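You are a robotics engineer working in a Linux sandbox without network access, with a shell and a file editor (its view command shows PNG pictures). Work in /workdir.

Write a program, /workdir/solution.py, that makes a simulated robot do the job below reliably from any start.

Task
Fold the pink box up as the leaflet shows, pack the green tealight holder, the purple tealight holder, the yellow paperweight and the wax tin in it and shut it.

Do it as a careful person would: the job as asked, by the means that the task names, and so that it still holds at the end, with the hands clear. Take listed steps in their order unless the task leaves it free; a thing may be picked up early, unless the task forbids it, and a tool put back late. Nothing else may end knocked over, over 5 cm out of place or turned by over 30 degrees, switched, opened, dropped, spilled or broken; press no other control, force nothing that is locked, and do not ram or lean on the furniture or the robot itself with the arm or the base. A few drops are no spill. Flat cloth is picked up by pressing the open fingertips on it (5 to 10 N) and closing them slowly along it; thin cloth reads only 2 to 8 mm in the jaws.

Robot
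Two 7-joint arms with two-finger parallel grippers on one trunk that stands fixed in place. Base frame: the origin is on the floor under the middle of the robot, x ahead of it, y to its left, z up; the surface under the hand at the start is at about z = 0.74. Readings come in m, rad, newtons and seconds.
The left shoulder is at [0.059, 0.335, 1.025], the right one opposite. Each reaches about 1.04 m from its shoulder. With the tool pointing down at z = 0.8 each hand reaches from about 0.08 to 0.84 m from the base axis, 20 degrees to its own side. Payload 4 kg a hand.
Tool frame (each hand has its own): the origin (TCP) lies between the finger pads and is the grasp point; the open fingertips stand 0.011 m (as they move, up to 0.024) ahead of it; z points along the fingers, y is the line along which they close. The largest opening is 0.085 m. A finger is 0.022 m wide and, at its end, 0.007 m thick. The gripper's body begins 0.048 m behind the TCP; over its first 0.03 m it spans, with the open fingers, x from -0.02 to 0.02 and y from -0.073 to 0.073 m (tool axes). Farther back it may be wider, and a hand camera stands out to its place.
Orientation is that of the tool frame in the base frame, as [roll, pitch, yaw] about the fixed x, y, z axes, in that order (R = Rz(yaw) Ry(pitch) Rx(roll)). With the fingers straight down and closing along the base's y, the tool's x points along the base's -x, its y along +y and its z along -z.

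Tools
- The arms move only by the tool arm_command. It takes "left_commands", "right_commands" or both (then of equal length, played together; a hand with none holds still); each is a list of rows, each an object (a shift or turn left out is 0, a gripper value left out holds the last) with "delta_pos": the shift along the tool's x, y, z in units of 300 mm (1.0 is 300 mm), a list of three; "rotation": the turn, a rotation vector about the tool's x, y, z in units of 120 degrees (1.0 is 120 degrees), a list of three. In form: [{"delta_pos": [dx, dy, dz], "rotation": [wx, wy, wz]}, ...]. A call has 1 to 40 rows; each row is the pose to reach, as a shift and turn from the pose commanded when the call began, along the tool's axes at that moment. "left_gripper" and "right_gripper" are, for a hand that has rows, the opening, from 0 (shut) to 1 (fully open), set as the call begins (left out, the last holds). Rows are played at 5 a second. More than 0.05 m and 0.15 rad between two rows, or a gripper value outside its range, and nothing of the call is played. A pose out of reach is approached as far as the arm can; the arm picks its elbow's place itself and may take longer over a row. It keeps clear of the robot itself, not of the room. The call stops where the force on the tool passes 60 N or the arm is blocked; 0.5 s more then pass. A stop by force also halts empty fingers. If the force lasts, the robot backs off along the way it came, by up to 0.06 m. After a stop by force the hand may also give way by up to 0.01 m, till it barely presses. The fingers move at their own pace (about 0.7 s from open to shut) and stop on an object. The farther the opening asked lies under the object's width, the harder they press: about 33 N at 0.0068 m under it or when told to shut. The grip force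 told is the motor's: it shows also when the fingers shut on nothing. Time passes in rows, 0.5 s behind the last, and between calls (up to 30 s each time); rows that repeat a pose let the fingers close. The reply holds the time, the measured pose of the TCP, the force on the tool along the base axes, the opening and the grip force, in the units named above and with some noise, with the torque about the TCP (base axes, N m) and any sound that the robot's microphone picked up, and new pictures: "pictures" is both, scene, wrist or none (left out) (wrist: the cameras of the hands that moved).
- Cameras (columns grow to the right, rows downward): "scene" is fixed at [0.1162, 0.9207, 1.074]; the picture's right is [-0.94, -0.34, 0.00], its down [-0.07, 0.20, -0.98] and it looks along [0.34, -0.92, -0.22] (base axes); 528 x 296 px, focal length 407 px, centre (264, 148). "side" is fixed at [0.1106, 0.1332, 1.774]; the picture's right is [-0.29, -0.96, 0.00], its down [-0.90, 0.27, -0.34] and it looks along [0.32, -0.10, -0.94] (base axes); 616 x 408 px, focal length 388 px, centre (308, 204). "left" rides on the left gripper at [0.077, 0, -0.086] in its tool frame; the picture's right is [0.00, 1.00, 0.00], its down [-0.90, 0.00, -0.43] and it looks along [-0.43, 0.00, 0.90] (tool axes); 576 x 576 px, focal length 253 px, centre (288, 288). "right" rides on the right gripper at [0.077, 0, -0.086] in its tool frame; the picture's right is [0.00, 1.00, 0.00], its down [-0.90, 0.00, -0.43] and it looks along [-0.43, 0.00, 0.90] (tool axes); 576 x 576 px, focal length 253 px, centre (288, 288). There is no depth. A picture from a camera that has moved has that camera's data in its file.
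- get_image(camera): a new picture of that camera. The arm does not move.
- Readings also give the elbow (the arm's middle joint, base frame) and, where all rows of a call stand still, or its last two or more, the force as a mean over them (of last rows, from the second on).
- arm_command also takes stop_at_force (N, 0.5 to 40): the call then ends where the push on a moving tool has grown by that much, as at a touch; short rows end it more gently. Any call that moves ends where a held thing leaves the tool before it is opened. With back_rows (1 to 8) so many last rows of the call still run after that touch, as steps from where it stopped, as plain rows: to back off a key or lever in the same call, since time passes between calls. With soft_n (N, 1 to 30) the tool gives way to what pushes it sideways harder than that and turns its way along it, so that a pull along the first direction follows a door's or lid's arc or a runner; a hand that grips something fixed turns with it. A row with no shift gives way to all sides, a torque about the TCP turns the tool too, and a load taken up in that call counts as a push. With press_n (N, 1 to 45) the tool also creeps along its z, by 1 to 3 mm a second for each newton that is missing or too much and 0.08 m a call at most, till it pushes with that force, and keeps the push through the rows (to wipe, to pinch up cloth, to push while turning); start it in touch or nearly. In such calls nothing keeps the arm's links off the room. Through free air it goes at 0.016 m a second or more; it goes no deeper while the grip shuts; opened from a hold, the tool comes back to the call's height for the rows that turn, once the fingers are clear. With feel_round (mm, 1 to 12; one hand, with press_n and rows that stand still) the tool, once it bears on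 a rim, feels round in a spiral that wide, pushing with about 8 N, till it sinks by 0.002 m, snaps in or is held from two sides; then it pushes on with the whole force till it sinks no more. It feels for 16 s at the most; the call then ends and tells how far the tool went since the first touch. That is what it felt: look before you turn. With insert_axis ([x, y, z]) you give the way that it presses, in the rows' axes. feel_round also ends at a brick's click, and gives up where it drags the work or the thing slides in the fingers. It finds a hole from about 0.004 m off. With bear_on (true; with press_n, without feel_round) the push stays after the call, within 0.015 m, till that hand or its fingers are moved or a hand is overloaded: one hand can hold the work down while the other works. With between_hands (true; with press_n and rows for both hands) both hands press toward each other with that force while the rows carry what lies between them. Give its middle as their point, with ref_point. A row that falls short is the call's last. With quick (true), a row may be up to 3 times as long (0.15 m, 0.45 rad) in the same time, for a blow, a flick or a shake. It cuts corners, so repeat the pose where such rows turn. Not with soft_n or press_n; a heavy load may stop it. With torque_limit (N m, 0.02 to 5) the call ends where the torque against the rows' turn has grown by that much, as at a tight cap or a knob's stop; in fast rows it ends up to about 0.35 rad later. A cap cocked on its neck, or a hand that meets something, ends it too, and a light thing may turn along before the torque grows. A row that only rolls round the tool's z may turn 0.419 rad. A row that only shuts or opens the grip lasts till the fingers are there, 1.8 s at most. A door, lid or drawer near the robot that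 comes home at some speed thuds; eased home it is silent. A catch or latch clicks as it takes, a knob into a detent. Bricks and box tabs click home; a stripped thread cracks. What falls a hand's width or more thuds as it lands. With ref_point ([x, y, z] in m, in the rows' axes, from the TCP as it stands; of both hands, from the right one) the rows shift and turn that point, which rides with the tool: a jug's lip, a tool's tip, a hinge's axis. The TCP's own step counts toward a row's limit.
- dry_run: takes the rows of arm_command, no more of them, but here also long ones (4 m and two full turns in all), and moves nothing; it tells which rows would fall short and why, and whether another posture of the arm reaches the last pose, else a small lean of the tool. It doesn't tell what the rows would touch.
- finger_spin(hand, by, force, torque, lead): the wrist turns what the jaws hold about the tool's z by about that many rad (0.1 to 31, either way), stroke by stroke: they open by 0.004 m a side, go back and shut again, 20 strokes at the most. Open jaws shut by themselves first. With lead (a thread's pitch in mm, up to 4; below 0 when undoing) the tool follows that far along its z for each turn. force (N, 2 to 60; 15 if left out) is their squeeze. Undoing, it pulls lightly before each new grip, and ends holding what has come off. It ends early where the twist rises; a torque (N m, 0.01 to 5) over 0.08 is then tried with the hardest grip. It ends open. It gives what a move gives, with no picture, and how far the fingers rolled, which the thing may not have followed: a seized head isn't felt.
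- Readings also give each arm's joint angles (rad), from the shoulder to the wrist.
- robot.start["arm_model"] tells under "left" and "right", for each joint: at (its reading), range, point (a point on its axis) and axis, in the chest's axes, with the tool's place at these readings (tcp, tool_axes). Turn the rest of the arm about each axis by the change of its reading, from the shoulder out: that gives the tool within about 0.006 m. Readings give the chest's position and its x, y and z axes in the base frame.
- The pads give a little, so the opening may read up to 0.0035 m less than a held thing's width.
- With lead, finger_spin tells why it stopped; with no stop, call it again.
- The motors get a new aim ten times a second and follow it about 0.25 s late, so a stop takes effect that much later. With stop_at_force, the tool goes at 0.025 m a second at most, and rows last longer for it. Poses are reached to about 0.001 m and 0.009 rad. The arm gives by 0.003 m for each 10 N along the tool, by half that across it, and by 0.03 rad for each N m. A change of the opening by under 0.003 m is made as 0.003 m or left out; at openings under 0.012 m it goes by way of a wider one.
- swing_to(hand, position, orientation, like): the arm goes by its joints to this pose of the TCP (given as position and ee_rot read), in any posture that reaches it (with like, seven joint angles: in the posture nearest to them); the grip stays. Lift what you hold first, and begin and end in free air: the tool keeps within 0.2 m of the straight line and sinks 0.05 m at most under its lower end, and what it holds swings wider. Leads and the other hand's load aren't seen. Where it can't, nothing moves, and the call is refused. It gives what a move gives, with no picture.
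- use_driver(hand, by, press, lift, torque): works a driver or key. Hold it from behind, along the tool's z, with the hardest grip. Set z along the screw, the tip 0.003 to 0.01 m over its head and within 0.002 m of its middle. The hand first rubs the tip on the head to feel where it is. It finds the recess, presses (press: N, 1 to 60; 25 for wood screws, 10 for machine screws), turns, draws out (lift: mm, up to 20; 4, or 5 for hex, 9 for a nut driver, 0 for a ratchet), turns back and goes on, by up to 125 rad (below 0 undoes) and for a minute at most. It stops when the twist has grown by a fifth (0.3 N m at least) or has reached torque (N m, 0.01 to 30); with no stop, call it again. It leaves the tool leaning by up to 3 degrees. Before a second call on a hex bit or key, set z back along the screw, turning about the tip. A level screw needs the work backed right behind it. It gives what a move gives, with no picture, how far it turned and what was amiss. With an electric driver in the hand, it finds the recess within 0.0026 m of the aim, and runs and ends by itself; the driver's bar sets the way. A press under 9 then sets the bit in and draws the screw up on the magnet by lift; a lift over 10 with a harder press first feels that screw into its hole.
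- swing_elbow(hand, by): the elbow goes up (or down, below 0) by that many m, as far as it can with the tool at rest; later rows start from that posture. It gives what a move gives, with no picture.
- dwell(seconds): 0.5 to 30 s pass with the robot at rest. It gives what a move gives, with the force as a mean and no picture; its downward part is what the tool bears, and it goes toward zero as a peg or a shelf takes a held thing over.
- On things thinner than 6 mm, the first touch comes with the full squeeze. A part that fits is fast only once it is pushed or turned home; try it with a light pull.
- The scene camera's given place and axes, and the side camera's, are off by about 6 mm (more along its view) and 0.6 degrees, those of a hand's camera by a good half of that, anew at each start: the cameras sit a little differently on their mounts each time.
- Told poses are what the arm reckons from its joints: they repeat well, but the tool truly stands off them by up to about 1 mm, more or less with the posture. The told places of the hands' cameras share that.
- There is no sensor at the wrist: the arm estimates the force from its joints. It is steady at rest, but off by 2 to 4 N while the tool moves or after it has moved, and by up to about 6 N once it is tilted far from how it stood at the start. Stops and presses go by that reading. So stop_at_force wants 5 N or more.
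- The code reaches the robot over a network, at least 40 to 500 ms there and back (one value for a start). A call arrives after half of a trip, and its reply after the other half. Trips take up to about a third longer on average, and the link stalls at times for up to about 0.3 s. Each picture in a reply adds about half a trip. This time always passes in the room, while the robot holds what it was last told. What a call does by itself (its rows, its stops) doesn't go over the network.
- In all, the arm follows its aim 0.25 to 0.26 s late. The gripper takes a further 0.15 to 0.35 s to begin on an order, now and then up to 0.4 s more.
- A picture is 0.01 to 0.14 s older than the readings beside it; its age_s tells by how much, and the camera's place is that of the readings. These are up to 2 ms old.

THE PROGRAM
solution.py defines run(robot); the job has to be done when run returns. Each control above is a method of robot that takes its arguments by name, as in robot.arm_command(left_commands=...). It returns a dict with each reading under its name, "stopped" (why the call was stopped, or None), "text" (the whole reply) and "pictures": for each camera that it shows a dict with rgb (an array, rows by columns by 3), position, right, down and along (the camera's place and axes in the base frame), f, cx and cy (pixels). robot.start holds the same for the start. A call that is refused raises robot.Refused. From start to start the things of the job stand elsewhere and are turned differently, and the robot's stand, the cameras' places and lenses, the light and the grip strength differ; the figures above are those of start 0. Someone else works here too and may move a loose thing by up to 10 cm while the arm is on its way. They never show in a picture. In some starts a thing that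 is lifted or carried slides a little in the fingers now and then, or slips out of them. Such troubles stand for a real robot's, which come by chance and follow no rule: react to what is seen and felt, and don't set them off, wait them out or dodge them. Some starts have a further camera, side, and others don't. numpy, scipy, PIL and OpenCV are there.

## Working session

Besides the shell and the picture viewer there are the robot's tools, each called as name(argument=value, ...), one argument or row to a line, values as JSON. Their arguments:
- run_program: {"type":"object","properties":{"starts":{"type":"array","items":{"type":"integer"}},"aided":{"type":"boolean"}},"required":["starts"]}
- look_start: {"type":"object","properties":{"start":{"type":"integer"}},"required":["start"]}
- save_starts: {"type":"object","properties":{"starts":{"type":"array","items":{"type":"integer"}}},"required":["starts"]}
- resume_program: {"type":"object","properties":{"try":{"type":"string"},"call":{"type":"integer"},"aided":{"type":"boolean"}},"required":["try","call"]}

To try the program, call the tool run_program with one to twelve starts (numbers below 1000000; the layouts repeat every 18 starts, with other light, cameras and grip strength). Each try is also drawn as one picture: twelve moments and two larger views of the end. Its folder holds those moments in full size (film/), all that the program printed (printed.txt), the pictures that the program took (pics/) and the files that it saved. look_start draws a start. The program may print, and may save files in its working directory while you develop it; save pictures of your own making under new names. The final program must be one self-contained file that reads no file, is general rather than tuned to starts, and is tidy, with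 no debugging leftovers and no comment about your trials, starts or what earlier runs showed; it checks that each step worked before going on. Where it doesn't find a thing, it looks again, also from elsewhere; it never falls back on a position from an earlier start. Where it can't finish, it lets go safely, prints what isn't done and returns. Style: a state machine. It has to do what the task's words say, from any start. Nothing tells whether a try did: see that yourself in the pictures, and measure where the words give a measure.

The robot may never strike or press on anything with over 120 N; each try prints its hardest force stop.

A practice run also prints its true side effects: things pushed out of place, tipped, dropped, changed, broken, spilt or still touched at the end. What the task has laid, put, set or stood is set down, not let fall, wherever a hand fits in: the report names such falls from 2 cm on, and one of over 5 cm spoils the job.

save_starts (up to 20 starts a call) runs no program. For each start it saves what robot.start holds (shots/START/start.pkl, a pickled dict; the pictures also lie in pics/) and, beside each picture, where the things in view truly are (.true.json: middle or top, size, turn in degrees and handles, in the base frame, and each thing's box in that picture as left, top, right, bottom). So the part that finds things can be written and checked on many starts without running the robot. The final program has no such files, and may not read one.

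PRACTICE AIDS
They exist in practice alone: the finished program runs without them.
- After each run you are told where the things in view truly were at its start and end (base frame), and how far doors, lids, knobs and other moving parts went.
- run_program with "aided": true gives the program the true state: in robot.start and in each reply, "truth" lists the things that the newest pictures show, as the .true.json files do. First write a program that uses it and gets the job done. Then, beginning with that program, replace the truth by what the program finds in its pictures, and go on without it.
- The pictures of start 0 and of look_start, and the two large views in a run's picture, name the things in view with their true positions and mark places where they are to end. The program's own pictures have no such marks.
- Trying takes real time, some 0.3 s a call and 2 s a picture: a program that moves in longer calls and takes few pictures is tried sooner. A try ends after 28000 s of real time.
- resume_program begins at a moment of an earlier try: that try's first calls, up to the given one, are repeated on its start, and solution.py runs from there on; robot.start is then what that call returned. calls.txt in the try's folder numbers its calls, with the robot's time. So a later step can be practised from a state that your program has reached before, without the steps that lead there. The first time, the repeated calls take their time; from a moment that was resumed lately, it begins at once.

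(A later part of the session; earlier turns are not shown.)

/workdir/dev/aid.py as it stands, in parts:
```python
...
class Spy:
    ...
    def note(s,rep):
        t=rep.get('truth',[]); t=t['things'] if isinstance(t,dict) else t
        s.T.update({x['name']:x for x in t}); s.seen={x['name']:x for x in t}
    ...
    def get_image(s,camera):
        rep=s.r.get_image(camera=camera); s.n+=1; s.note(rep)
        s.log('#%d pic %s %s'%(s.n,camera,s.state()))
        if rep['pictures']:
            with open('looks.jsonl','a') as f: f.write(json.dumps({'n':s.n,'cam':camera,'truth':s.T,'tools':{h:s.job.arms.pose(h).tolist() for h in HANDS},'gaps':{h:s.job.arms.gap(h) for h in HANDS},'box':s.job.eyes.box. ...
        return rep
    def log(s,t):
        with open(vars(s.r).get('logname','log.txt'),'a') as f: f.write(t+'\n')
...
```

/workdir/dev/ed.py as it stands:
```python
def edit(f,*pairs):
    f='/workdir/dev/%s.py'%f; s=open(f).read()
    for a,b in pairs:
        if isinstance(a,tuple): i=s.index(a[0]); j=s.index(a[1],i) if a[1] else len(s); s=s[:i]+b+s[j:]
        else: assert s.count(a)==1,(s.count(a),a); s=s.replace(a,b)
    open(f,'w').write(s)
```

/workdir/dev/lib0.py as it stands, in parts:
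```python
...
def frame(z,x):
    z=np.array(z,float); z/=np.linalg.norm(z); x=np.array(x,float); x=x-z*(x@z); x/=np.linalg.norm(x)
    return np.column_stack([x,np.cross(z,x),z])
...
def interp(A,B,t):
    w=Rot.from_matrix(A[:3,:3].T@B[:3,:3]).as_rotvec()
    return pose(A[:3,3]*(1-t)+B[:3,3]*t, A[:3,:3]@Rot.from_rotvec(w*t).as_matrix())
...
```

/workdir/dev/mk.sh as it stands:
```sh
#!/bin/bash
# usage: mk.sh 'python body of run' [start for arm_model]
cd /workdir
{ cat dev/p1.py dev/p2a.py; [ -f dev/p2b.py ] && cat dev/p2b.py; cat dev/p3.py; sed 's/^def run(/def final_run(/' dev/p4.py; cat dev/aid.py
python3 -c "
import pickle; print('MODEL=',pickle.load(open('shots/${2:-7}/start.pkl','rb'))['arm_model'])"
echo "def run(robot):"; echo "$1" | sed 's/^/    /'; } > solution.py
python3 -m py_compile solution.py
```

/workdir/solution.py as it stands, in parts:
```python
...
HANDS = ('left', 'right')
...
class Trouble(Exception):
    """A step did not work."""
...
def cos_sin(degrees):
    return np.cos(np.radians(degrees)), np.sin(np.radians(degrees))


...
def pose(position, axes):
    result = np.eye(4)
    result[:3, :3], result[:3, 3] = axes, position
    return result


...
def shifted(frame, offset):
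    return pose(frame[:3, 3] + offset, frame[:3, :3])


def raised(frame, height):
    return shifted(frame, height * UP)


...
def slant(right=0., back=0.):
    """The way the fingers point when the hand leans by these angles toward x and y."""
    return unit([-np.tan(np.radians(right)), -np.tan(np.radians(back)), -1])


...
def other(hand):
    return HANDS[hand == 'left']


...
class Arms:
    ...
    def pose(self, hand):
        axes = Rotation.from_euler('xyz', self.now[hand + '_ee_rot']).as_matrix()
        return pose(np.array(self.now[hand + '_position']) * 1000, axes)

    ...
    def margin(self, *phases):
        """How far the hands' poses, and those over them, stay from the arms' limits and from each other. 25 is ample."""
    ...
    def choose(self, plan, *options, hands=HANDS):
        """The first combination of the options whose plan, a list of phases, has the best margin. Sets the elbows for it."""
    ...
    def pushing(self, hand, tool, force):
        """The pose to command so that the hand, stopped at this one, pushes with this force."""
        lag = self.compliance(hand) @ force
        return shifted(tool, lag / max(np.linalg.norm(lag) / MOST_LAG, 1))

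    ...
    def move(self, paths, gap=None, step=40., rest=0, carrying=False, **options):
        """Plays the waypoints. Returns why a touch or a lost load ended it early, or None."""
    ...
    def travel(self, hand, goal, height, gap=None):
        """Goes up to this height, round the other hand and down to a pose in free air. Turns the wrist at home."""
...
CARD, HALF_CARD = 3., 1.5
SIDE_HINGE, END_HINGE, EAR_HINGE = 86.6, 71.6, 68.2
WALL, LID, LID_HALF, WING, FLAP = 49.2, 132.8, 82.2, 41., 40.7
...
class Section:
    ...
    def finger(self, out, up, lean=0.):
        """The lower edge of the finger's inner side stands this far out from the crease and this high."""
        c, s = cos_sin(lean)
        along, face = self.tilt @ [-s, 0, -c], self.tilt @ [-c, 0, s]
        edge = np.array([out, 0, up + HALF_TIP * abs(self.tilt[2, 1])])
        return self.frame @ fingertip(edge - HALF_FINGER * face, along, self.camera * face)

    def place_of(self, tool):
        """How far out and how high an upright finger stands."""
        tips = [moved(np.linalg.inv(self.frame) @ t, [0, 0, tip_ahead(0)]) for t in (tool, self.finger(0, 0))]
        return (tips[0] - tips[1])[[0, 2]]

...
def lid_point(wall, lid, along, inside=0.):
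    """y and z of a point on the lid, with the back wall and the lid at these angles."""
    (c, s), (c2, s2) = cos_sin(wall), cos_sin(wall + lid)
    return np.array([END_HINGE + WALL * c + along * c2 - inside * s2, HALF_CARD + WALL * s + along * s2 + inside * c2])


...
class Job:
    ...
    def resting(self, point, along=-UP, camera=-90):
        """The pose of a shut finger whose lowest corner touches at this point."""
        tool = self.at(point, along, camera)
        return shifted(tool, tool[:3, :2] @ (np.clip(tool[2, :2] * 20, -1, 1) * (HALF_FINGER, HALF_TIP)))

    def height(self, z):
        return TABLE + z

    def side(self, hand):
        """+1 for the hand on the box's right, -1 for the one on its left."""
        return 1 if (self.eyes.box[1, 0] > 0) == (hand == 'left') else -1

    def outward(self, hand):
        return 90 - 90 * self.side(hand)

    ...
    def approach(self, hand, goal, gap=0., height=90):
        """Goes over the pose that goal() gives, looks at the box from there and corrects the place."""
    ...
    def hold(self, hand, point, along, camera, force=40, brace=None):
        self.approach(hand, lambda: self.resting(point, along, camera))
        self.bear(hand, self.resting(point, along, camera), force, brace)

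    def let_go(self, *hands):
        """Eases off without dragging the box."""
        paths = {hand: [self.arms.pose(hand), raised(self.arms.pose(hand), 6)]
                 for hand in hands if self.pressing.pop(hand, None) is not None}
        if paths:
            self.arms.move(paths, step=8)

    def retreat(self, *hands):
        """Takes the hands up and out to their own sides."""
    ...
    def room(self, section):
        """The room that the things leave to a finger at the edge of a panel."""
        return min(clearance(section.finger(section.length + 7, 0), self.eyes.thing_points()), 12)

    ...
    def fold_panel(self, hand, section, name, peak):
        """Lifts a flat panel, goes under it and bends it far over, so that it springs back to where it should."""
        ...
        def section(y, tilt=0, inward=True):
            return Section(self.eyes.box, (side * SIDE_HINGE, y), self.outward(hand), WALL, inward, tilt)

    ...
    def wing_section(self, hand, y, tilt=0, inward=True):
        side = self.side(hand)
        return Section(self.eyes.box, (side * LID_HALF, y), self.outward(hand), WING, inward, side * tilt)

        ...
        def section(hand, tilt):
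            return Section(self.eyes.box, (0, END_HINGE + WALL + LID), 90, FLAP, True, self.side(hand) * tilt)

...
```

run_program(
  starts=[31,32,33,34,35],
)

```text
start 31: the program ran to its end; ended at 870 s after 413 calls; force stops 0; side effects: none; picture: runs/050_start31/film.png
truly, at the start (base frame, m): pink box middle [0.486, 0.017, 0.741], turned -104.0 degrees; green tealight holder middle [0.58, 0.227, 0.751], turned 88.0 degrees; pink box inside top [0.487, 0.017, 0.743], turned -104.0 degrees; purple tealight holder middle [0.454, -0.193, 0.751], turned 41.0 degrees; yellow paperweight middle [0.48, -0.286, 0.749], turned 71.0 degrees; wax tin middle [0.356, 0.223, 0.749], turned -65.0 degrees; pink box left front ear middle [0.418, 0.149, 0.741], turned to -0.0 degrees (shut 90.0, open 0.0); pink box right side middle [0.458, -0.09, 0.741], turned to 0.0 degrees (shut 90.0, open 0.0); pink box left side middle [0.513, 0.125, 0.741], turned to 0.0 degrees (shut 90.0, open 0.0); pink box right front ear middle [0.364, -0.066, 0.741], turned to -0.0 degrees (shut 90.0, open 0.0); pink box right back ear middle [0.551, -0.114, 0.741], turned to 0.0 degrees (shut 90.0, open 0.0); pink box left back ear middle [0.606, 0.102, 0.741], turned to 0.0 degrees (shut 90.0, open 0.0); pink box front wall middle [0.392, 0.041, 0.741], turned to -0.0 degrees (shut 90.0, open 0.0); pink box back wall middle [0.579, -0.006, 0.741], turned to -0.0 degrees (shut 90.0, open 0.0); pink box wall top middle [0.365, 0.048, 0.741], turned to -0.0 degrees (shut 90.0, open 0.0); pink box right lid wing middle [0.645, -0.127, 0.741], turned to 0.0 degrees (shut 90.0, open 0.0)
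truly, at the end (base frame, m): pink box middle [0.377, 0.045, 0.741], turned -102.0 degrees; green tealight holder middle [0.398, 0.007, 0.754], turned 76.0 degrees; pink box inside top [0.378, 0.045, 0.743], turned -102.0 degrees; purple tealight holder middle [0.346, 0.018, 0.754], turned 44.0 degrees; yellow paperweight middle [0.363, 0.085, 0.752], turned 48.0 degrees; wax tin middle [0.419, 0.074, 0.752], turned -77.0 degrees; pink box left side middle [0.395, 0.13, 0.766], turned to 89.3 degrees (shut 90.0, open 0.0); pink box left lid wing middle [0.396, 0.125, 0.77], turned to 89.0 degrees (shut 90.0, open 0.0); pink box right lid wing middle [0.361, -0.036, 0.77], turned to 88.9 degrees (shut 90.0, open 0.0); pink box right side middle [0.358, -0.04, 0.766], turned to 89.3 degrees (shut 90.0, open 0.0); pink box right back ear middle [0.431, -0.027, 0.766], turned to 89.8 degrees (shut 90.0, open 0.0); pink box left front ear middle [0.322, 0.116, 0.766], turned to 89.6 degrees (shut 90.0, open 0.0); pink box left back ear middle [0.456, 0.089, 0.766], turned to 89.8 degrees (shut 90.0, open 0.0); pink box lid middle [0.381, 0.044, 0.789], turned to 91.1 degrees (shut 90.0, open 0.0); pink box back wall middle [0.446, 0.03, 0.766], turned to 90.3 degrees (shut 90.0, open 0.0); pink box right front ear middle [0.298, 0.003, 0.766], turned to 89.6 degrees (shut 90.0, open 0.0)
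truly, parts that move: pink box left front ear turns from 90 (shut) to 0 (open) degrees: -0 at the start, -1.9 to 163.6 on the way, 89.6 at the end; pink box right side turns from 90 (shut) to 0 (open) degrees: 0 at the start, 0 to 136.1 on the way, 89.3 at the end; pink box left side turns from 90 (shut) to 0 (open) degrees: 0 at the start, 0 to 135.5 on the way, 89.3 at the end; pink box right front ear turns from 90 (shut) to 0 (open) degrees: -0 at the start, -2.8 to 159.2 on the way, 89.6 at the end; pink box right back ear turns from 90 (shut) to 0 (open) degrees: 0 at the start, -2.8 to 162.8 on the way, 89.8 at the end; pink box left back ear turns from 90 (shut) to 0 (open) degrees: 0 at the start, -1.9 to 161.2 on the way, 89.8 at the end; pink box front wall turns from 90 (shut) to 0 (open) degrees: -0 at the start, -0.1 to 90.6 on the way, 89.4 at the end; pink box back wall turns from 90 (shut) to 0 (open) degrees: -0 at the start, -1.5 to 90.5 on the way, 90.3 at the end
The box is folded, packed and shut.

start 32: the program ran to its end; ended at 969 s after 414 calls; force stops 0; side effects: none; picture: runs/050_start32/film.png
truly, at the start (base frame, m): pink box middle [0.502, -0.031, 0.741], turned -60.0 degrees; green tealight holder middle [0.398, 0.167, 0.751], turned -14.0 degrees; pink box inside top [0.503, -0.03, 0.743], turned -60.0 degrees; purple tealight holder middle [0.297, -0.167, 0.751], turned 61.0 degrees; yellow paperweight middle [0.44, -0.296, 0.749], turned -14.0 degrees; wax tin middle [0.548, 0.276, 0.749], turned 170.0 degrees; pink box right front ear middle [0.473, -0.176, 0.741], turned to -0.0 degrees (shut 90.0, open 0.0); pink box right side middle [0.557, -0.127, 0.741], turned to 0.0 degrees (shut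 90.0, open 0.0); pink box front wall middle [0.418, -0.079, 0.741], turned to -0.0 degrees (shut 90.0, open 0.0); pink box wall top middle [0.394, -0.093, 0.741], turned to -0.0 degrees (shut 90.0, open 0.0); pink box inner wall middle [0.37, -0.106, 0.741], turned to -0.0 degrees (shut 90.0, open 0.0); pink box left back ear middle [0.53, 0.113, 0.741], turned to 0.0 degrees (shut 90.0, open 0.0); pink box right back ear middle [0.64, -0.08, 0.741], turned to 0.0 degrees (shut 90.0, open 0.0); pink box left lid wing middle [0.617, 0.151, 0.741], turned to 0.0 degrees (shut 90.0, open 0.0); pink box left side middle [0.446, 0.065, 0.741], turned to 0.0 degrees (shut 90.0, open 0.0); pink box back wall middle [0.585, 0.017, 0.741], turned to -0.0 degrees (shut 90.0, open 0.0)
truly, at the end (base frame, m): pink box middle [0.437, -0.074, 0.741], turned -59.0 degrees; green tealight holder middle [0.476, -0.087, 0.754], turned 2.0 degrees; pink box inside top [0.438, -0.073, 0.743], turned -59.0 degrees; purple tealight holder middle [0.43, -0.114, 0.754], turned 76.0 degrees; yellow paperweight middle [0.399, -0.056, 0.752], turned 29.0 degrees; wax tin middle [0.443, -0.029, 0.752], turned -175.0 degrees; folded teal t-shirt middle [0.446, -0.495, 0.771], turned -89.0 degrees; folded teal t-shirt middle [0.449, -0.491, 0.75], turned -91.0 degrees; pink box left back ear middle [0.466, 0.012, 0.766], turned to 89.5 degrees (shut 90.0, open 0.0); pink box right front ear middle [0.407, -0.158, 0.766], turned to 89.6 degrees (shut 90.0, open 0.0); pink box left lid wing middle [0.398, -0.001, 0.77], turned to 89.9 degrees (shut 90.0, open 0.0); pink box left side middle [0.393, 0.001, 0.766], turned to 89.4 degrees (shut 90.0, open 0.0); pink box right side middle [0.481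, -0.149, 0.766], turned to 89.4 degrees (shut 90.0, open 0.0); pink box right lid wing middle [0.482, -0.143, 0.77], turned to 89.6 degrees (shut 90.0, open 0.0); pink box wall top middle [0.378, -0.109, 0.791], turned to 88.6 degrees (shut 90.0, open 0.0); pink box front wall middle [0.375, -0.111, 0.766], turned to 89.4 degrees (shut 90.0, open 0.0)
truly, parts that move: pink box right front ear turns from 90 (shut) to 0 (open) degrees: -0 at the start, -0.5 to 163.5 on the way, 89.6 at the end; pink box right side turns from 90 (shut) to 0 (open) degrees: 0 at the start, 0 to 134.4 on the way, 89.4 at the end; pink box front wall turns from 90 (shut) to 0 (open) degrees: -0 at the start, -0.1 to 90.6 on the way, 89.4 at the end; pink box wall top turns from 90 (shut) to 0 (open) degrees: -0 at the start, -0 to 89.9 on the way, 88.6 at the end; pink box inner wall turns from 90 (shut) to 0 (open) degrees: -0 at the start, -0 to 135 on the way, 90.6 at the end; pink box left back ear turns from 90 (shut) to 0 (open) degrees: 0 at the start, -4.2 to 162.7 on the way, 89.5 at the end; pink box right back ear turns from 90 (shut) to 0 (open) degrees: 0 at the start, -0.4 to 160.9 on the way, 89.5 at the end; pink box left lid wing turns from 90 (shut) to 0 (open) degrees: 0 at the start, 0 to 172 on the way, 89.9 at the end
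The box is folded, packed and shut.

start 33: the program ran to its end; ended at 914 s after 411 calls; force stops 0; side effects: none; picture: runs/050_start33/film.png
truly, at the start (base frame, m): pink box middle [0.578, 0.003, 0.741], turned -51.0 degrees; green tealight holder middle [0.419, 0.12, 0.751], turned -158.0 degrees; pink box inside top [0.579, 0.005, 0.743], turned -51.0 degrees; purple tealight holder middle [0.774, -0.147, 0.751], turned -26.0 degrees; yellow paperweight middle [0.743, -0.251, 0.749], turned -99.0 degrees; wax tin middle [0.445, 0.229, 0.749], turned 24.0 degrees; pink box left back ear middle [0.581, 0.15, 0.741], turned to 0.0 degrees (shut 90.0, open 0.0); pink box left side middle [0.507, 0.089, 0.741], turned to 0.0 degrees (shut 90.0, open 0.0); pink box right front ear middle [0.573, -0.144, 0.741], turned to -0.0 degrees (shut 90.0, open 0.0); pink box inner wall middle [0.461, -0.093, 0.741], turned to -0.0 degrees (shut 90.0, open 0.0); pink box wall top middle [0.482, -0.075, 0.741], turned to -0.0 degrees (shut 90.0, open 0.0); pink box left lid wing middle [0.661, 0.202, 0.741], turned to 0.0 degrees (shut 90.0, open 0.0); pink box front wall middle [0.503, -0.058, 0.741], turned to -0.0 degrees (shut 90.0, open 0.0); pink box left front ear middle [0.432, 0.027, 0.741], turned to -0.0 degrees (shut 90.0, open 0.0); pink box right side middle [0.648, -0.082, 0.741], turned to 0.0 degrees (shut 90.0, open 0.0); pink box back wall middle [0.652, 0.065, 0.741], turned to -0.0 degrees (shut 90.0, open 0.0)
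truly, at the end (base frame, m): pink box middle [0.496, -0.064, 0.741], turned -49.0 degrees; green tealight holder middle [0.54, -0.072, 0.754], turned -129.0 degrees; pink box inside top [0.497, -0.063, 0.743], turned -49.0 degrees; purple tealight holder middle [0.495, -0.109, 0.754], turned -1.0 degrees; yellow paperweight middle [0.457, -0.054, 0.752], turned 159.0 degrees; wax tin middle [0.499, -0.019, 0.752], turned 34.0 degrees; pink box right front ear middle [0.481, -0.152, 0.766], turned to 89.6 degrees (shut 90.0, open 0.0); pink box left back ear middle [0.509, 0.025, 0.766], turned to 89.4 degrees (shut 90.0, open 0.0); pink box wall top middle [0.443, -0.109, 0.79], turned to 92.4 degrees (shut 90.0, open 0.0); pink box left lid wing middle [0.445, 0.001, 0.77], turned to 87.8 degrees (shut 90.0, open 0.0); pink box left side middle [0.439, 0.001, 0.766], turned to 89.6 degrees (shut 90.0, open 0.0); pink box right side middle [0.552, -0.13, 0.766], turned to 89.6 degrees (shut 90.0, open 0.0); pink box right lid wing middle [0.553, -0.124, 0.77], turned to 88.6 degrees (shut 90.0, open 0.0); pink box front wall middle [0.441, -0.111, 0.766], turned to 89.4 degrees (shut 90.0, open 0.0); pink box inner wall middle [0.446, -0.106, 0.766], turned to 86.8 degrees (shut 90.0, open 0.0); pink box lid flap middle [0.45, -0.104, 0.767], turned to 85.7 degrees (shut 90.0, open 0.0)
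truly, parts that move: pink box left back ear turns from 90 (shut) to 0 (open) degrees: 0 at the start, -3.7 to 161.5 on the way, 89.4 at the end; pink box left side turns from 90 (shut) to 0 (open) degrees: 0 at the start, 0 to 136.6 on the way, 89.6 at the end; pink box right front ear turns from 90 (shut) to 0 (open) degrees: -0 at the start, -1.9 to 160.8 on the way, 89.6 at the end; pink box inner wall turns from 90 (shut) to 0 (open) degrees: -0 at the start, -0 to 139.5 on the way, 86.8 at the end; pink box wall top turns from 90 (shut) to 0 (open) degrees: -0 at the start, -0 to 94.2 on the way, 92.4 at the end; pink box left lid wing turns from 90 (shut) to 0 (open) degrees: 0 at the start, 0 to 171.1 on the way, 87.8 at the end; pink box front wall turns from 90 (shut) to 0 (open) degrees: -0 at the start, -0.1 to 90.6 on the way, 89.4 at the end; pink box left front ear turns from 90 (shut) to 0 (open) degrees: -0 at the start, -3.7 to 160.7 on the way, 89.6 at the end
The box is folded, packed and shut.

start 34: the program ran to its end; ended at 888 s after 406 calls; force stops 0; side effects: none; picture: runs/050_start34/film.png
truly, at the start (base frame, m): pink box middle [0.379, -0.019, 0.741], turned -78.0 degrees; green tealight holder middle [0.386, 0.25, 0.751], turned -91.0 degrees; pink box inside top [0.38, -0.018, 0.743], turned -78.0 degrees; purple tealight holder middle [0.32, -0.228, 0.751], turned 24.0 degrees; yellow paperweight middle [0.538, -0.286, 0.749], turned 35.0 degrees; wax tin middle [0.522, 0.274, 0.749], turned 165.0 degrees; pink box right side middle [0.402, -0.127, 0.741], turned to 0.0 degrees (shut 90.0, open 0.0); pink box right back ear middle [0.496, -0.107, 0.741], turned to 0.0 degrees (shut 90.0, open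 0.0); pink box right front ear middle [0.307, -0.147, 0.741], turned to -0.0 degrees (shut 90.0, open 0.0); pink box left back ear middle [0.449, 0.11, 0.741], turned to 0.0 degrees (shut 90.0, open 0.0); pink box left side middle [0.356, 0.09, 0.741], turned to 0.0 degrees (shut 90.0, open 0.0); pink box back wall middle [0.473, 0.002, 0.741], turned to -0.0 degrees (shut 90.0, open 0.0); pink box left lid wing middle [0.544, 0.119, 0.741], turned to 0.0 degrees (shut 90.0, open 0.0); pink box right lid wing middle [0.586, -0.077, 0.741], turned to 0.0 degrees (shut 90.0, open 0.0); pink box front wall middle [0.285, -0.039, 0.741], turned to -0.0 degrees (shut 90.0, open 0.0); pink box wall top middle [0.257, -0.044, 0.741], turned to -0.0 degrees (shut 90.0, open 0.0)
truly, at the end (base frame, m): pink box middle [0.368, -0.019, 0.741], turned -77.0 degrees; green tealight holder middle [0.401, -0.045, 0.754], turned -92.0 degrees; pink box inside top [0.369, -0.019, 0.743], turned -77.0 degrees; purple tealight holder middle [0.349, -0.06, 0.754], turned 36.0 degrees; wax tin middle [0.391, 0.021, 0.752], turned 165.0 degrees; pink box right side middle [0.388, -0.104, 0.766], turned to 89.3 degrees (shut 90.0, open 0.0); pink box right lid wing middle [0.389, -0.099, 0.771], turned to 89.2 degrees (shut 90.0, open 0.0); pink box left back ear middle [0.421, 0.054, 0.766], turned to 89.8 degrees (shut 90.0, open 0.0); pink box left lid wing middle [0.351, 0.061, 0.771], turned to 89.6 degrees (shut 90.0, open 0.0); pink box left side middle [0.348, 0.065, 0.766], turned to 89.3 degrees (shut 90.0, open 0.0); folded teal t-shirt middle [0.396, -0.495, 0.771], turned -89.0 degrees; pink box right front ear middle [0.314, -0.091, 0.766], turned to 89.6 degrees (shut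 90.0, open 0.0); folded teal t-shirt middle [0.399, -0.491, 0.75], turned -91.0 degrees; pink box right back ear middle [0.448, -0.061, 0.766], turned to 89.8 degrees (shut 90.0, open 0.0); pink box back wall middle [0.437, -0.003, 0.766], turned to 90.3 degrees (shut 90.0, open 0.0); pink box lid middle [0.372, -0.018, 0.789], turned to 90.8 degrees (shut 90.0, open 0.0)
truly, parts that move: pink box right side turns from 90 (shut) to 0 (open) degrees: 0 at the start, 0 to 135.7 on the way, 89.3 at the end; pink box right back ear turns from 90 (shut) to 0 (open) degrees: 0 at the start, -2.2 to 162.3 on the way, 89.8 at the end; pink box right front ear turns from 90 (shut) to 0 (open) degrees: -0 at the start, -2.2 to 160.3 on the way, 89.6 at the end; pink box left back ear turns from 90 (shut) to 0 (open) degrees: 0 at the start, -2.7 to 161.9 on the way, 89.8 at the end; pink box left side turns from 90 (shut) to 0 (open) degrees: 0 at the start, 0 to 136 on the way, 89.3 at the end; pink box back wall turns from 90 (shut) to 0 (open) degrees: -0 at the start, -1.3 to 90.5 on the way, 90.3 at the end; pink box left lid wing turns from 90 (shut) to 0 (open) degrees: 0 at the start, 0 to 172 on the way, 89.6 at the end; pink box right lid wing turns from 90 (shut) to 0 (open) degrees: 0 at the start, 0 to 170.6 on the way, 89.2 at the end
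The box is folded, packed and shut.

start 35: the program ran to its end; ended at 907 s after 414 calls; force stops 0; side effects: none; picture: runs/050_start35/film.png
truly, at the start (base frame, m): pink box middle [0.443, -0.035, 0.741], turned -88.0 degrees; green tealight holder middle [0.702, 0.163, 0.751], turned -57.0 degrees; pink box inside top [0.444, -0.035, 0.743], turned -88.0 degrees; purple tealight holder middle [0.342, -0.276, 0.751], turned 19.0 degrees; yellow paperweight middle [0.496, -0.208, 0.749], turned -26.0 degrees; wax tin middle [0.51, 0.189, 0.749], turned 103.0 degrees; folded teal t-shirt middle [0.446, -0.495, 0.771], turned -89.0 degrees; folded teal t-shirt middle [0.449, -0.491, 0.75], turned -91.0 degrees; white tray middle [0.639, -0.5, 0.749], turned -90.0 degrees; pink box right back ear middle [0.541, -0.143, 0.741], turned to 0.0 degrees (shut 90.0, open 0.0); pink box right side middle [0.446, -0.146, 0.741], turned to 0.0 degrees (shut 90.0, open 0.0); pink box right lid wing middle [0.636, -0.13, 0.741], turned to 0.0 degrees (shut 90.0, open 0.0); pink box left side middle [0.439, 0.076, 0.741], turned to 0.0 degrees (shut 90.0, open 0.0); pink box right front ear middle [0.348, -0.148, 0.741], turned to -0.0 degrees (shut 90.0, open 0.0); pink box left front ear middle [0.342, 0.074, 0.741], turned to -0.0 degrees (shut 90.0, open 0.0); pink box left back ear middle [0.535, 0.079, 0.741], turned to 0.0 degrees (shut 90.0, open 0.0)
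truly, at the end (base frame, m): pink box middle [0.369, -0.028, 0.741], turned -91.0 degrees; green tealight holder middle [0.398, -0.062, 0.754], turned -73.0 degrees; pink box inside top [0.37, -0.028, 0.743], turned -91.0 degrees; purple tealight holder middle [0.342, -0.062, 0.754], turned 33.0 degrees; yellow paperweight middle [0.349, 0.006, 0.752], turned 0.0 degrees; wax tin middle [0.401, 0.007, 0.752], turned 102.0 degrees; pink box right lid wing middle [0.371, -0.11, 0.77], turned to 89.1 degrees (shut 90.0, open 0.0); pink box right side middle [0.368, -0.115, 0.766], turned to 89.3 degrees (shut 90.0, open 0.0); pink box left lid wing middle [0.373, 0.054, 0.77], turned to 89.4 degrees (shut 90.0, open 0.0); pink box left side middle [0.37, 0.059, 0.766], turned to 89.3 degrees (shut 90.0, open 0.0); pink box right back ear middle [0.437, -0.088, 0.766], turned to 89.5 degrees (shut 90.0, open 0.0); folded teal t-shirt middle [0.446, -0.495, 0.771], turned -89.0 degrees; pink box left back ear middle [0.438, 0.031, 0.766], turned to 89.5 degrees (shut 90.0, open 0.0); folded teal t-shirt middle [0.449, -0.491, 0.75], turned -91.0 degrees; pink box right front ear middle [0.3, -0.085, 0.766], turned to 89.6 degrees (shut 90.0, open 0.0); pink box left front ear middle [0.301, 0.03, 0.766], turned to 89.6 degrees (shut 90.0, open 0.0)
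truly, parts that move: pink box right back ear turns from 90 (shut) to 0 (open) degrees: 0 at the start, -2.7 to 163.4 on the way, 89.5 at the end; pink box right side turns from 90 (shut) to 0 (open) degrees: 0 at the start, 0 to 136 on the way, 89.3 at the end; pink box right lid wing turns from 90 (shut) to 0 (open) degrees: 0 at the start, 0 to 170.6 on the way, 89.1 at the end; pink box left side turns from 90 (shut) to 0 (open) degrees: 0 at the start, 0 to 136.4 on the way, 89.3 at the end; pink box right front ear turns from 90 (shut) to 0 (open) degrees: -0 at the start, -2.7 to 161.7 on the way, 89.6 at the end; pink box left front ear turns from 90 (shut) to 0 (open) degrees: -0 at the start, -3.4 to 160.9 on the way, 89.6 at the end; pink box left back ear turns from 90 (shut) to 0 (open) degrees: 0 at the start, -3.4 to 164 on the way, 89.5 at the end; pink box front wall turns from 90 (shut) to 0 (open) degrees: -0 at the start, -0.1 to 90.6 on the way, 89.4 at the end
The box is folded, packed and shut.
```

```bash
cd /workdir; cat > /tmp/e2.py <<'E'
import sys; sys.path.insert(0,'dev')
from ed import edit
edit('p3',
(("    def crimp(self, hand, section, top):","    def fold_panel("),'''    def find_edge(self, hand, section):
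        """Stands the finger on the table against the edge of a flat panel, and sets the section by what it felt."""
        arms, length = self.arms, section.length

        def sound(out, top):
            """The height of the table, felt beside the card or, where the card overhangs the table, on it."""
            arms.move({hand: [raised(arms.aim[hand], 15), section.finger(out, 35), section.finger(out, top + 5)]})
            arms.move({hand: section.finger(out, top - 4)}, step=4, rest=1)
            return section.place_of(arms.pose(hand))[1] - top

        if self.room(section) < 2:
            raise Trouble('a thing lies where the finger has to go')
        floor = sound(length + 7, 0)
        if floor < -2.8:
            floor = sound(-12, CARD) + 1.2
            arms.move({hand: [section.finger(*place) for place in ((-12, 20), (length + 7, 20), (length + 7, 4))]})
        arms.move({hand: [section.finger(out, floor - 1) for out in (length + 7, length - 5)]}, step=4, rest=1)
        edge = section.place_of(arms.pose(hand))[0] - length
        if abs(floor) > 3.2 or abs(edge) > 4.5:
            raise Trouble('the finger does not find the edge of the card')
        section.frame = shifted(section.frame, section.frame[:3, :3] @ [edge, 0, floor])

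    def crimp(self, hand, section, top):
        """Lifts a flat panel: the finger pushes hard on its edge and takes that along the arc."""
        arms, length = self.arms, section.length

        def arc(angle, force):
            c, s = cos_sin(angle)
            push = np.interp(angle, [54, 75], [force, force / 2]) * section.frame[:3, :3] @ [-c, 0, -s]
            return arms.pushing(hand, section.finger(length * c, length * s - 1.5), push)

        for force in (17, 21, 25):
            self.find_edge(hand, section)
            arms.move({hand: arc(0, force)}, step=4)
            arms.move({hand: [arc(angle, force) for angle in [*np.arange(1.5, 24, 1.5), *np.arange(24, 40, 2.5)]]})
            if np.linalg.norm(arms.push(hand)) > 4:
                arms.move({hand: [arc(angle, force) for angle in np.arange(42, top + 1, 3)]
                           + [arc(top - 12, force * .6), arc(top * .6, 0)]})
                arms.move({hand: section.finger(*(length + 6) * np.array(cos_sin(top * .5)))})
                return
        raise Trouble('the finger slips off the edge of the card')

'''))
E
python3 /tmp/e2.py; cat > dev/x1.py <<'E'
def xp(job,hand='right',y=205,force=9,top=50):
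    self=job; arms=job.arms; spy=arms.robot; side=job.side(hand); E=job.eyes; r=y-END_HINGE
    def peek():
        if 'logname' not in vars(spy.r): spy.note(spy.r.get_image(camera='scene'))
    def swung(tool,angle):
        c,s=cos_sin(angle); return shifted(tool,E.box[:3,:3]@[0,r*(c-1),r*s])
    def under(sec,angle): return shifted(swung(sec.finger(WING-11,-13,40),angle),E.box[:3,1]*np.interp(angle,[10,80],[0,12]))
    spot,along=(0,25,CARD),slant(-side*10,-10)
    def plan(tilt,inward,camera):
        sec=job.wing_section(hand,y,tilt,inward)
        yield {hand:[sec.finger(WING+8,0),swung(sec.finger(WING,0),top),under(sec,14),under(sec,55),under(sec,95)],other(hand):[job.resting(spot,along,camera)]}
    tilt,inward,camera=arms.choose(plan,(0,10,20),(True,False),(-90,job.outward(other(hand))))
    print(tilt,inward,camera,arms.margin(*plan(tilt,inward,camera)))
    job.hold(other(hand),spot,along,camera,46,brace=job.outward(hand))
    job.approach(hand,lambda: job.wing_section(hand,y,tilt,inward).finger(WING+7,0))
    sec=job.wing_section(hand,y,tilt,inward); job.find_edge(hand,sec); peek()
    def arc(a,f): return arms.pushing(hand,swung(sec.finger(WING,-1),a),-f*sec.frame[:3,0])
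    arms.move({hand:arc(0,force)},step=4)
    for a,b,d in ((0,6,.5),(6,15,1),(15,30,1.5),(30,top,2)):
        arms.move({hand:[arc(t,force) for t in np.arange(a+d,b+.1,d)]}); spy.log('   push %s'%np.round(arms.push(hand)@E.box[:3,:3],1))
    arms.move({hand:[arc(t,force*.6) for t in np.arange(top-4,18,-4)]})
    arms.move({hand:swung(sec.finger(WING+8,0),18)})
    arms.move({hand:[swung(sec.finger(WING+8,0,20),12),swung(sec.finger(WING+5,-13,40),13)]})
    arms.move({hand:under(sec,13)},step=6)
    for a,b in ((13,50),(50,80),(80,90),(90,96)): arms.move({hand:[under(sec,t) for t in np.arange(a+3,b+.1,3)]})
    arms.move({hand:[under(sec,t) for t in np.arange(90,25,-8)]})
    arms.move({hand:swung(sec.finger(WING+15,-13,40),26)})
    arms.move({hand:swung(sec.finger(WING+25,110,0),26)})
    def onlid(a): return job.resting((side*60,*lid_point(a,0,45,HALF_CARD)),slant(side*10),job.outward(hand)+180*inward)
    arms.move({hand:[raised(onlid(48),90),onlid(48)]})
    arms.move({hand:[onlid(a) for a in range(44,-3,-4)]},rest=2)
    arms.move({hand:[onlid(a) for a in range(2,50,4)]})
    arms.move({hand:raised(onlid(48),90)})
    job.let_go(other(hand)); job.retreat(*HANDS)
    arms.travel(hand,raised(onlid(48),90),job.height(150)); arms.move({hand:onlid(48)})
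    arms.move({hand:[onlid(a) for a in range(44,-3,-4)]},rest=2); peek()
    arms.move({hand:[onlid(a) for a in range(2,50,4)]})
    arms.move({hand:raised(onlid(48),90)})
E
m=$(grep -h -o "{'left'.*}" runs/049_start5/log.txt | head -1); dev/mk.sh "$(cat dev/x1.py)
dev_run(robot,7,0,MODEL,mounts=$m,before=xp)" 5
```

```text
(no output)
```

resume_program(
  try="049_start5",
  call=194,
  aided=true,
)

```text
start 5: the program ran to its end; ended at 576 s after 48 calls; force stops 0; side effects: none; picture: runs/051_start5/film.png
truly, at the start (base frame, m): pink box middle [0.513, 0.056, 0.741], turned -75.0 degrees; green tealight holder middle [0.431, 0.304, 0.751], turned -132.0 degrees; pink box inside top [0.515, 0.057, 0.743], turned -75.0 degrees; purple tealight holder middle [0.432, -0.241, 0.751], turned 61.0 degrees; yellow paperweight middle [0.435, -0.161, 0.749], turned -2.0 degrees; wax tin middle [0.646, 0.323, 0.749], turned -146.0 degrees; pink box right side middle [0.543, -0.051, 0.741], turned to 0.0 degrees (shut 90.0, open 0.0); pink box right front ear middle [0.449, -0.077, 0.741], turned to -0.0 degrees (shut 90.0, open 0.0); pink box right back ear middle [0.635, -0.025, 0.741], turned to 0.0 degrees (shut 90.0, open 0.0); pink box front wall middle [0.42, 0.031, 0.741], turned to -0.0 degrees (shut 90.0, open 0.0); pink box wall top middle [0.393, 0.023, 0.741], turned to -0.0 degrees (shut 90.0, open 0.0); pink box inner wall middle [0.367, 0.016, 0.741], turned to -0.0 degrees (shut 90.0, open 0.0); pink box back wall middle [0.606, 0.082, 0.741], turned to -0.0 degrees (shut 90.0, open 0.0); pink box left side middle [0.484, 0.163, 0.741], turned to 0.0 degrees (shut 90.0, open 0.0); pink box right lid wing middle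 [0.723, 0.01, 0.741], turned to 0.0 degrees (shut 90.0, open 0.0); pink box left back ear middle [0.576, 0.189, 0.741], turned to 0.0 degrees (shut 90.0, open 0.0)
truly, at the end (base frame, m): pink box middle [0.427, 0.029, 0.741], turned -73.0 degrees; green tealight holder middle [0.431, 0.304, 0.751], turned -132.0 degrees; pink box inside top [0.429, 0.029, 0.743], turned -73.0 degrees; purple tealight holder middle [0.432, -0.241, 0.751], turned 61.0 degrees; yellow paperweight middle [0.435, -0.161, 0.749], turned -2.0 degrees; wax tin middle [0.646, 0.323, 0.749], turned -146.0 degrees; pink box right back ear middle [0.511, -0.008, 0.766], turned to 87.3 degrees (shut 90.0, open 0.0); pink box right lid wing middle [0.638, -0.012, 0.753], turned to -0.0 degrees (shut 90.0, open 0.0); pink box lid middle [0.606, 0.084, 0.753], turned to -0.2 degrees (shut 90.0, open 0.0); pink box back wall middle [0.519, 0.057, 0.744], turned to 5.8 degrees (shut 90.0, open 0.0); pink box left back ear middle [0.476, 0.106, 0.766], turned to 87.1 degrees (shut 90.0, open 0.0); pink box right side middle [0.453, -0.054, 0.766], turned to 89.0 degrees (shut 90.0, open 0.0); pink box lid flap middle [0.688, 0.109, 0.762], turned to 0.7 degrees (shut 90.0, open 0.0); pink box left lid wing middle [0.579, 0.181, 0.753], turned to 0.0 degrees (shut 90.0, open 0.0); pink box wall top middle [0.362, 0.009, 0.791], turned to 87.6 degrees (shut 90.0, open 0.0); pink box left side middle [0.402, 0.112, 0.766], turned to 89.0 degrees (shut 90.0, open 0.0)
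truly, parts that move: pink box right side turns from 90 (shut) to 0 (open) degrees: 0 at the start, 0 to 135.2 on the way, 89 at the end; pink box right front ear turns from 90 (shut) to 0 (open) degrees: -0 at the start, -1.6 to 164.6 on the way, 89.6 at the end; pink box right back ear turns from 90 (shut) to 0 (open) degrees: 0 at the start, -1.6 to 162.9 on the way, 87.3 at the end; pink box front wall turns from 90 (shut) to 0 (open) degrees: -0 at the start, -0.1 to 90.6 on the way, 89.4 at the end; pink box wall top turns from 90 (shut) to 0 (open) degrees: -0 at the start, -0 to 89.5 on the way, 87.6 at the end; pink box inner wall turns from 90 (shut) to 0 (open) degrees: -0 at the start, -0 to 128.5 on the way, 91.6 at the end; pink box back wall turns from 90 (shut) to 0 (open) degrees: -0 at the start, -1.9 to 19 on the way, 5.8 at the end; pink box left side turns from 90 (shut) to 0 (open) degrees: 0 at the start, 0 to 135.4 on the way, 89 at the end
0 True -90 25.0
The box is folded, packed and shut.
Ls=89 Rs=89 LF=90 RF=90 LB=87 RB=87 fw=89 top=88 in=92 bw=6 [0.427, 0.029, 0.741] -73.0 0 [('gre', [-261.0, 78.0, 11.0], 0), ('pur', [262.0, -75.0, 11.0], 0), ('yel', [186.0, -49.0, 9.0], 0), ('wax', [-219.0, 290.0, 9.0], 0)]
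```

```bash
cd /workdir; ls; ls dev; cat dev/x1.py; cat dev/final.sh; cat dev/mk.sh; wc -l dev/p*.py
```

```text
__pycache__
dev
pics
runs
shots
solution.py
start0
_all.py
a.png
aid.py
arm1.py
arm2.py
b.png
bak10
bak11
bak8
bak9
col.py
comp.py
e1.py
e2.py
e3.py
e4.py
e5.py
e6.py
ed.py
film0.pkl
film1.pkl
film10.pkl
film11.pkl
film12.pkl
film13.pkl
film14.pkl
film15.pkl
film16.pkl
film17.pkl
film2.pkl
film3.pkl
film4.pkl
film5.pkl
film7.pkl
final.sh
fit0.py
fit1.py
kin.py
lay.py
lg.sh
lib0.py
loc.py
loc0.log
loc1.log
loc10.log
loc11.log
loc12.log
loc13.log
loc14.log
loc15.log
loc16.log
loc17.log
loc2.log
loc3.log
loc4.log
loc5.log
loc6.log
loc7.log
looks.py
m.py
mk.sh
out_a.txt
out_b.txt
p1.py
p2a.py
p2b.py
p3.py
p4.py
rect.py
rs.sh
side0.png
side1.png
sim.py
so.sh
steps.py
t1.py
t2.py
t3.py
t4.py
t5.py
t6.py
th.py
v1.py
v2.py
v3.py
v4.py
v5.py
v6.py
v7.py
x1.py
def xp(job,hand='right',y=205,force=9,top=50):
    self=job; arms=job.arms; spy=arms.robot; side=job.side(hand); E=job.eyes; r=y-END_HINGE
    def peek():
        if 'logname' not in vars(spy.r): spy.note(spy.r.get_image(camera='scene'))
    def swung(tool,angle):
        c,s=cos_sin(angle); return shifted(tool,E.box[:3,:3]@[0,r*(c-1),r*s])
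    def under(sec,angle): return shifted(swung(sec.finger(WING-11,-13,40),angle),E.box[:3,1]*np.interp(angle,[10,80],[0,12]))
    spot,along=(0,25,CARD),slant(-side*10,-10)
    def plan(tilt,inward,camera):
        sec=job.wing_section(hand,y,tilt,inward)
        yield {hand:[sec.finger(WING+8,0),swung(sec.finger(WING,0),top),under(sec,14),under(sec,55),under(sec,95)],other(hand):[job.resting(spot,along,camera)]}
    tilt,inward,camera=arms.choose(plan,(0,10,20),(True,False),(-90,job.outward(other(hand))))
    print(tilt,inward,camera,arms.margin(*plan(tilt,inward,camera)))
    job.hold(other(hand),spot,along,camera,46,brace=job.outward(hand))
    job.approach(hand,lambda: job.wing_section(hand,y,tilt,inward).finger(WING+7,0))
    sec=job.wing_section(hand,y,tilt,inward); job.find_edge(hand,sec); peek()
    def arc(a,f): return arms.pushing(hand,swung(sec.finger(WING,-1),a),-f*sec.frame[:3,0])
    arms.move({hand:arc(0,force)},step=4)
    for a,b,d in ((0,6,.5),(6,15,1),(15,30,1.5),(30,top,2)):
        arms.move({hand:[arc(t,force) for t in np.arange(a+d,b+.1,d)]}); spy.log('   push %s'%np.round(arms.push(hand)@E.box[:3,:3],1))
    arms.move({hand:[arc(t,force*.6) for t in np.arange(top-4,18,-4)]})
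    arms.move({hand:swung(sec.finger(WING+8,0),18)})
    arms.move({hand:[swung(sec.finger(WING+8,0,20),12),swung(sec.finger(WING+5,-13,40),13)]})
    arms.move({hand:under(sec,13)},step=6)
    for a,b in ((13,50),(50,80),(80,90),(90,96)): arms.move({hand:[under(sec,t) for t in np.arange(a+3,b+.1,3)]})
    arms.move({hand:[under(sec,t) for t in np.arange(90,25,-8)]})
    arms.move({hand:swung(sec.finger(WING+15,-13,40),26)})
    arms.move({hand:swung(sec.finger(WING+25,110,0),26)})
    def onlid(a): return job.resting((side*60,*lid_point(a,0,45,HALF_CARD)),slant(side*10),job.outward(hand)+180*inward)
    arms.move({hand:[raised(onlid(48),90),onlid(48)]})
    arms.move({hand:[onlid(a) for a in range(44,-3,-4)]},rest=2)
    arms.move({hand:[onlid(a) for a in range(2,50,4)]})
    arms.move({hand:raised(onlid(48),90)})
    job.let_go(other(hand)); job.retreat(*HANDS)
    arms.travel(hand,raised(onlid(48),90),job.height(150)); arms.move({hand:onlid(48)})
    arms.move({hand:[onlid(a) for a in range(44,-3,-4)]},rest=2); peek()
    arms.move({hand:[onlid(a) for a in range(2,50,4)]})
    arms.move({hand:raised(onlid(48),90)})
#!/bin/bash
cd /workdir; cat dev/p1.py dev/p2a.py dev/p2b.py dev/p3.py dev/p4.py > solution.py; python3 -m py_compile solution.py; awk 'length>120{print FILENAME": "FNR": "length}' solution.py
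#!/bin/bash
# usage: mk.sh 'python body of run' [start for arm_model]
cd /workdir
{ cat dev/p1.py dev/p2a.py; [ -f dev/p2b.py ] && cat dev/p2b.py; cat dev/p3.py; sed 's/^def run(/def final_run(/' dev/p4.py; cat dev/aid.py
python3 -c "
import pickle; print('MODEL=',pickle.load(open('shots/${2:-7}/start.pkl','rb'))['arm_model'])"
echo "def run(robot):"; echo "$1" | sed 's/^/    /'; } > solution.py
python3 -m py_compile solution.py
  392 dev/p1.py
   99 dev/p2a.py
  271 dev/p2b.py
  728 dev/p3.py
   39 dev/p4.py
 1529 total
```

```bash
cd /workdir; ls runs | tail -8; ls runs/051_start5; cat runs/051_start5/printed.txt | head -80; wc runs/051_start5/log.txt
```

```text
049_start8
049_start9
050_start31
050_start32
050_start33
050_start34
050_start35
051_start5
calls.txt
film
film.png
log.txt
looks.jsonl
pics
printed.txt
solution.py
0 True -90 25.0
The box is folded, packed and shut.
Ls=89 Rs=89 LF=90 RF=90 LB=87 RB=87 fw=89 top=88 in=92 bw=6 [0.427, 0.029, 0.741] -73.0 0 [('gre', [-261.0, 78.0, 11.0], 0), ('pur', [262.0, -75.0, 11.0], 0), ('yel', [186.0, -49.0, 9.0], 0), ('wax', [-219.0, 290.0, 9.0], 0)]
  94 1624 9439 runs/051_start5/log.txt
```

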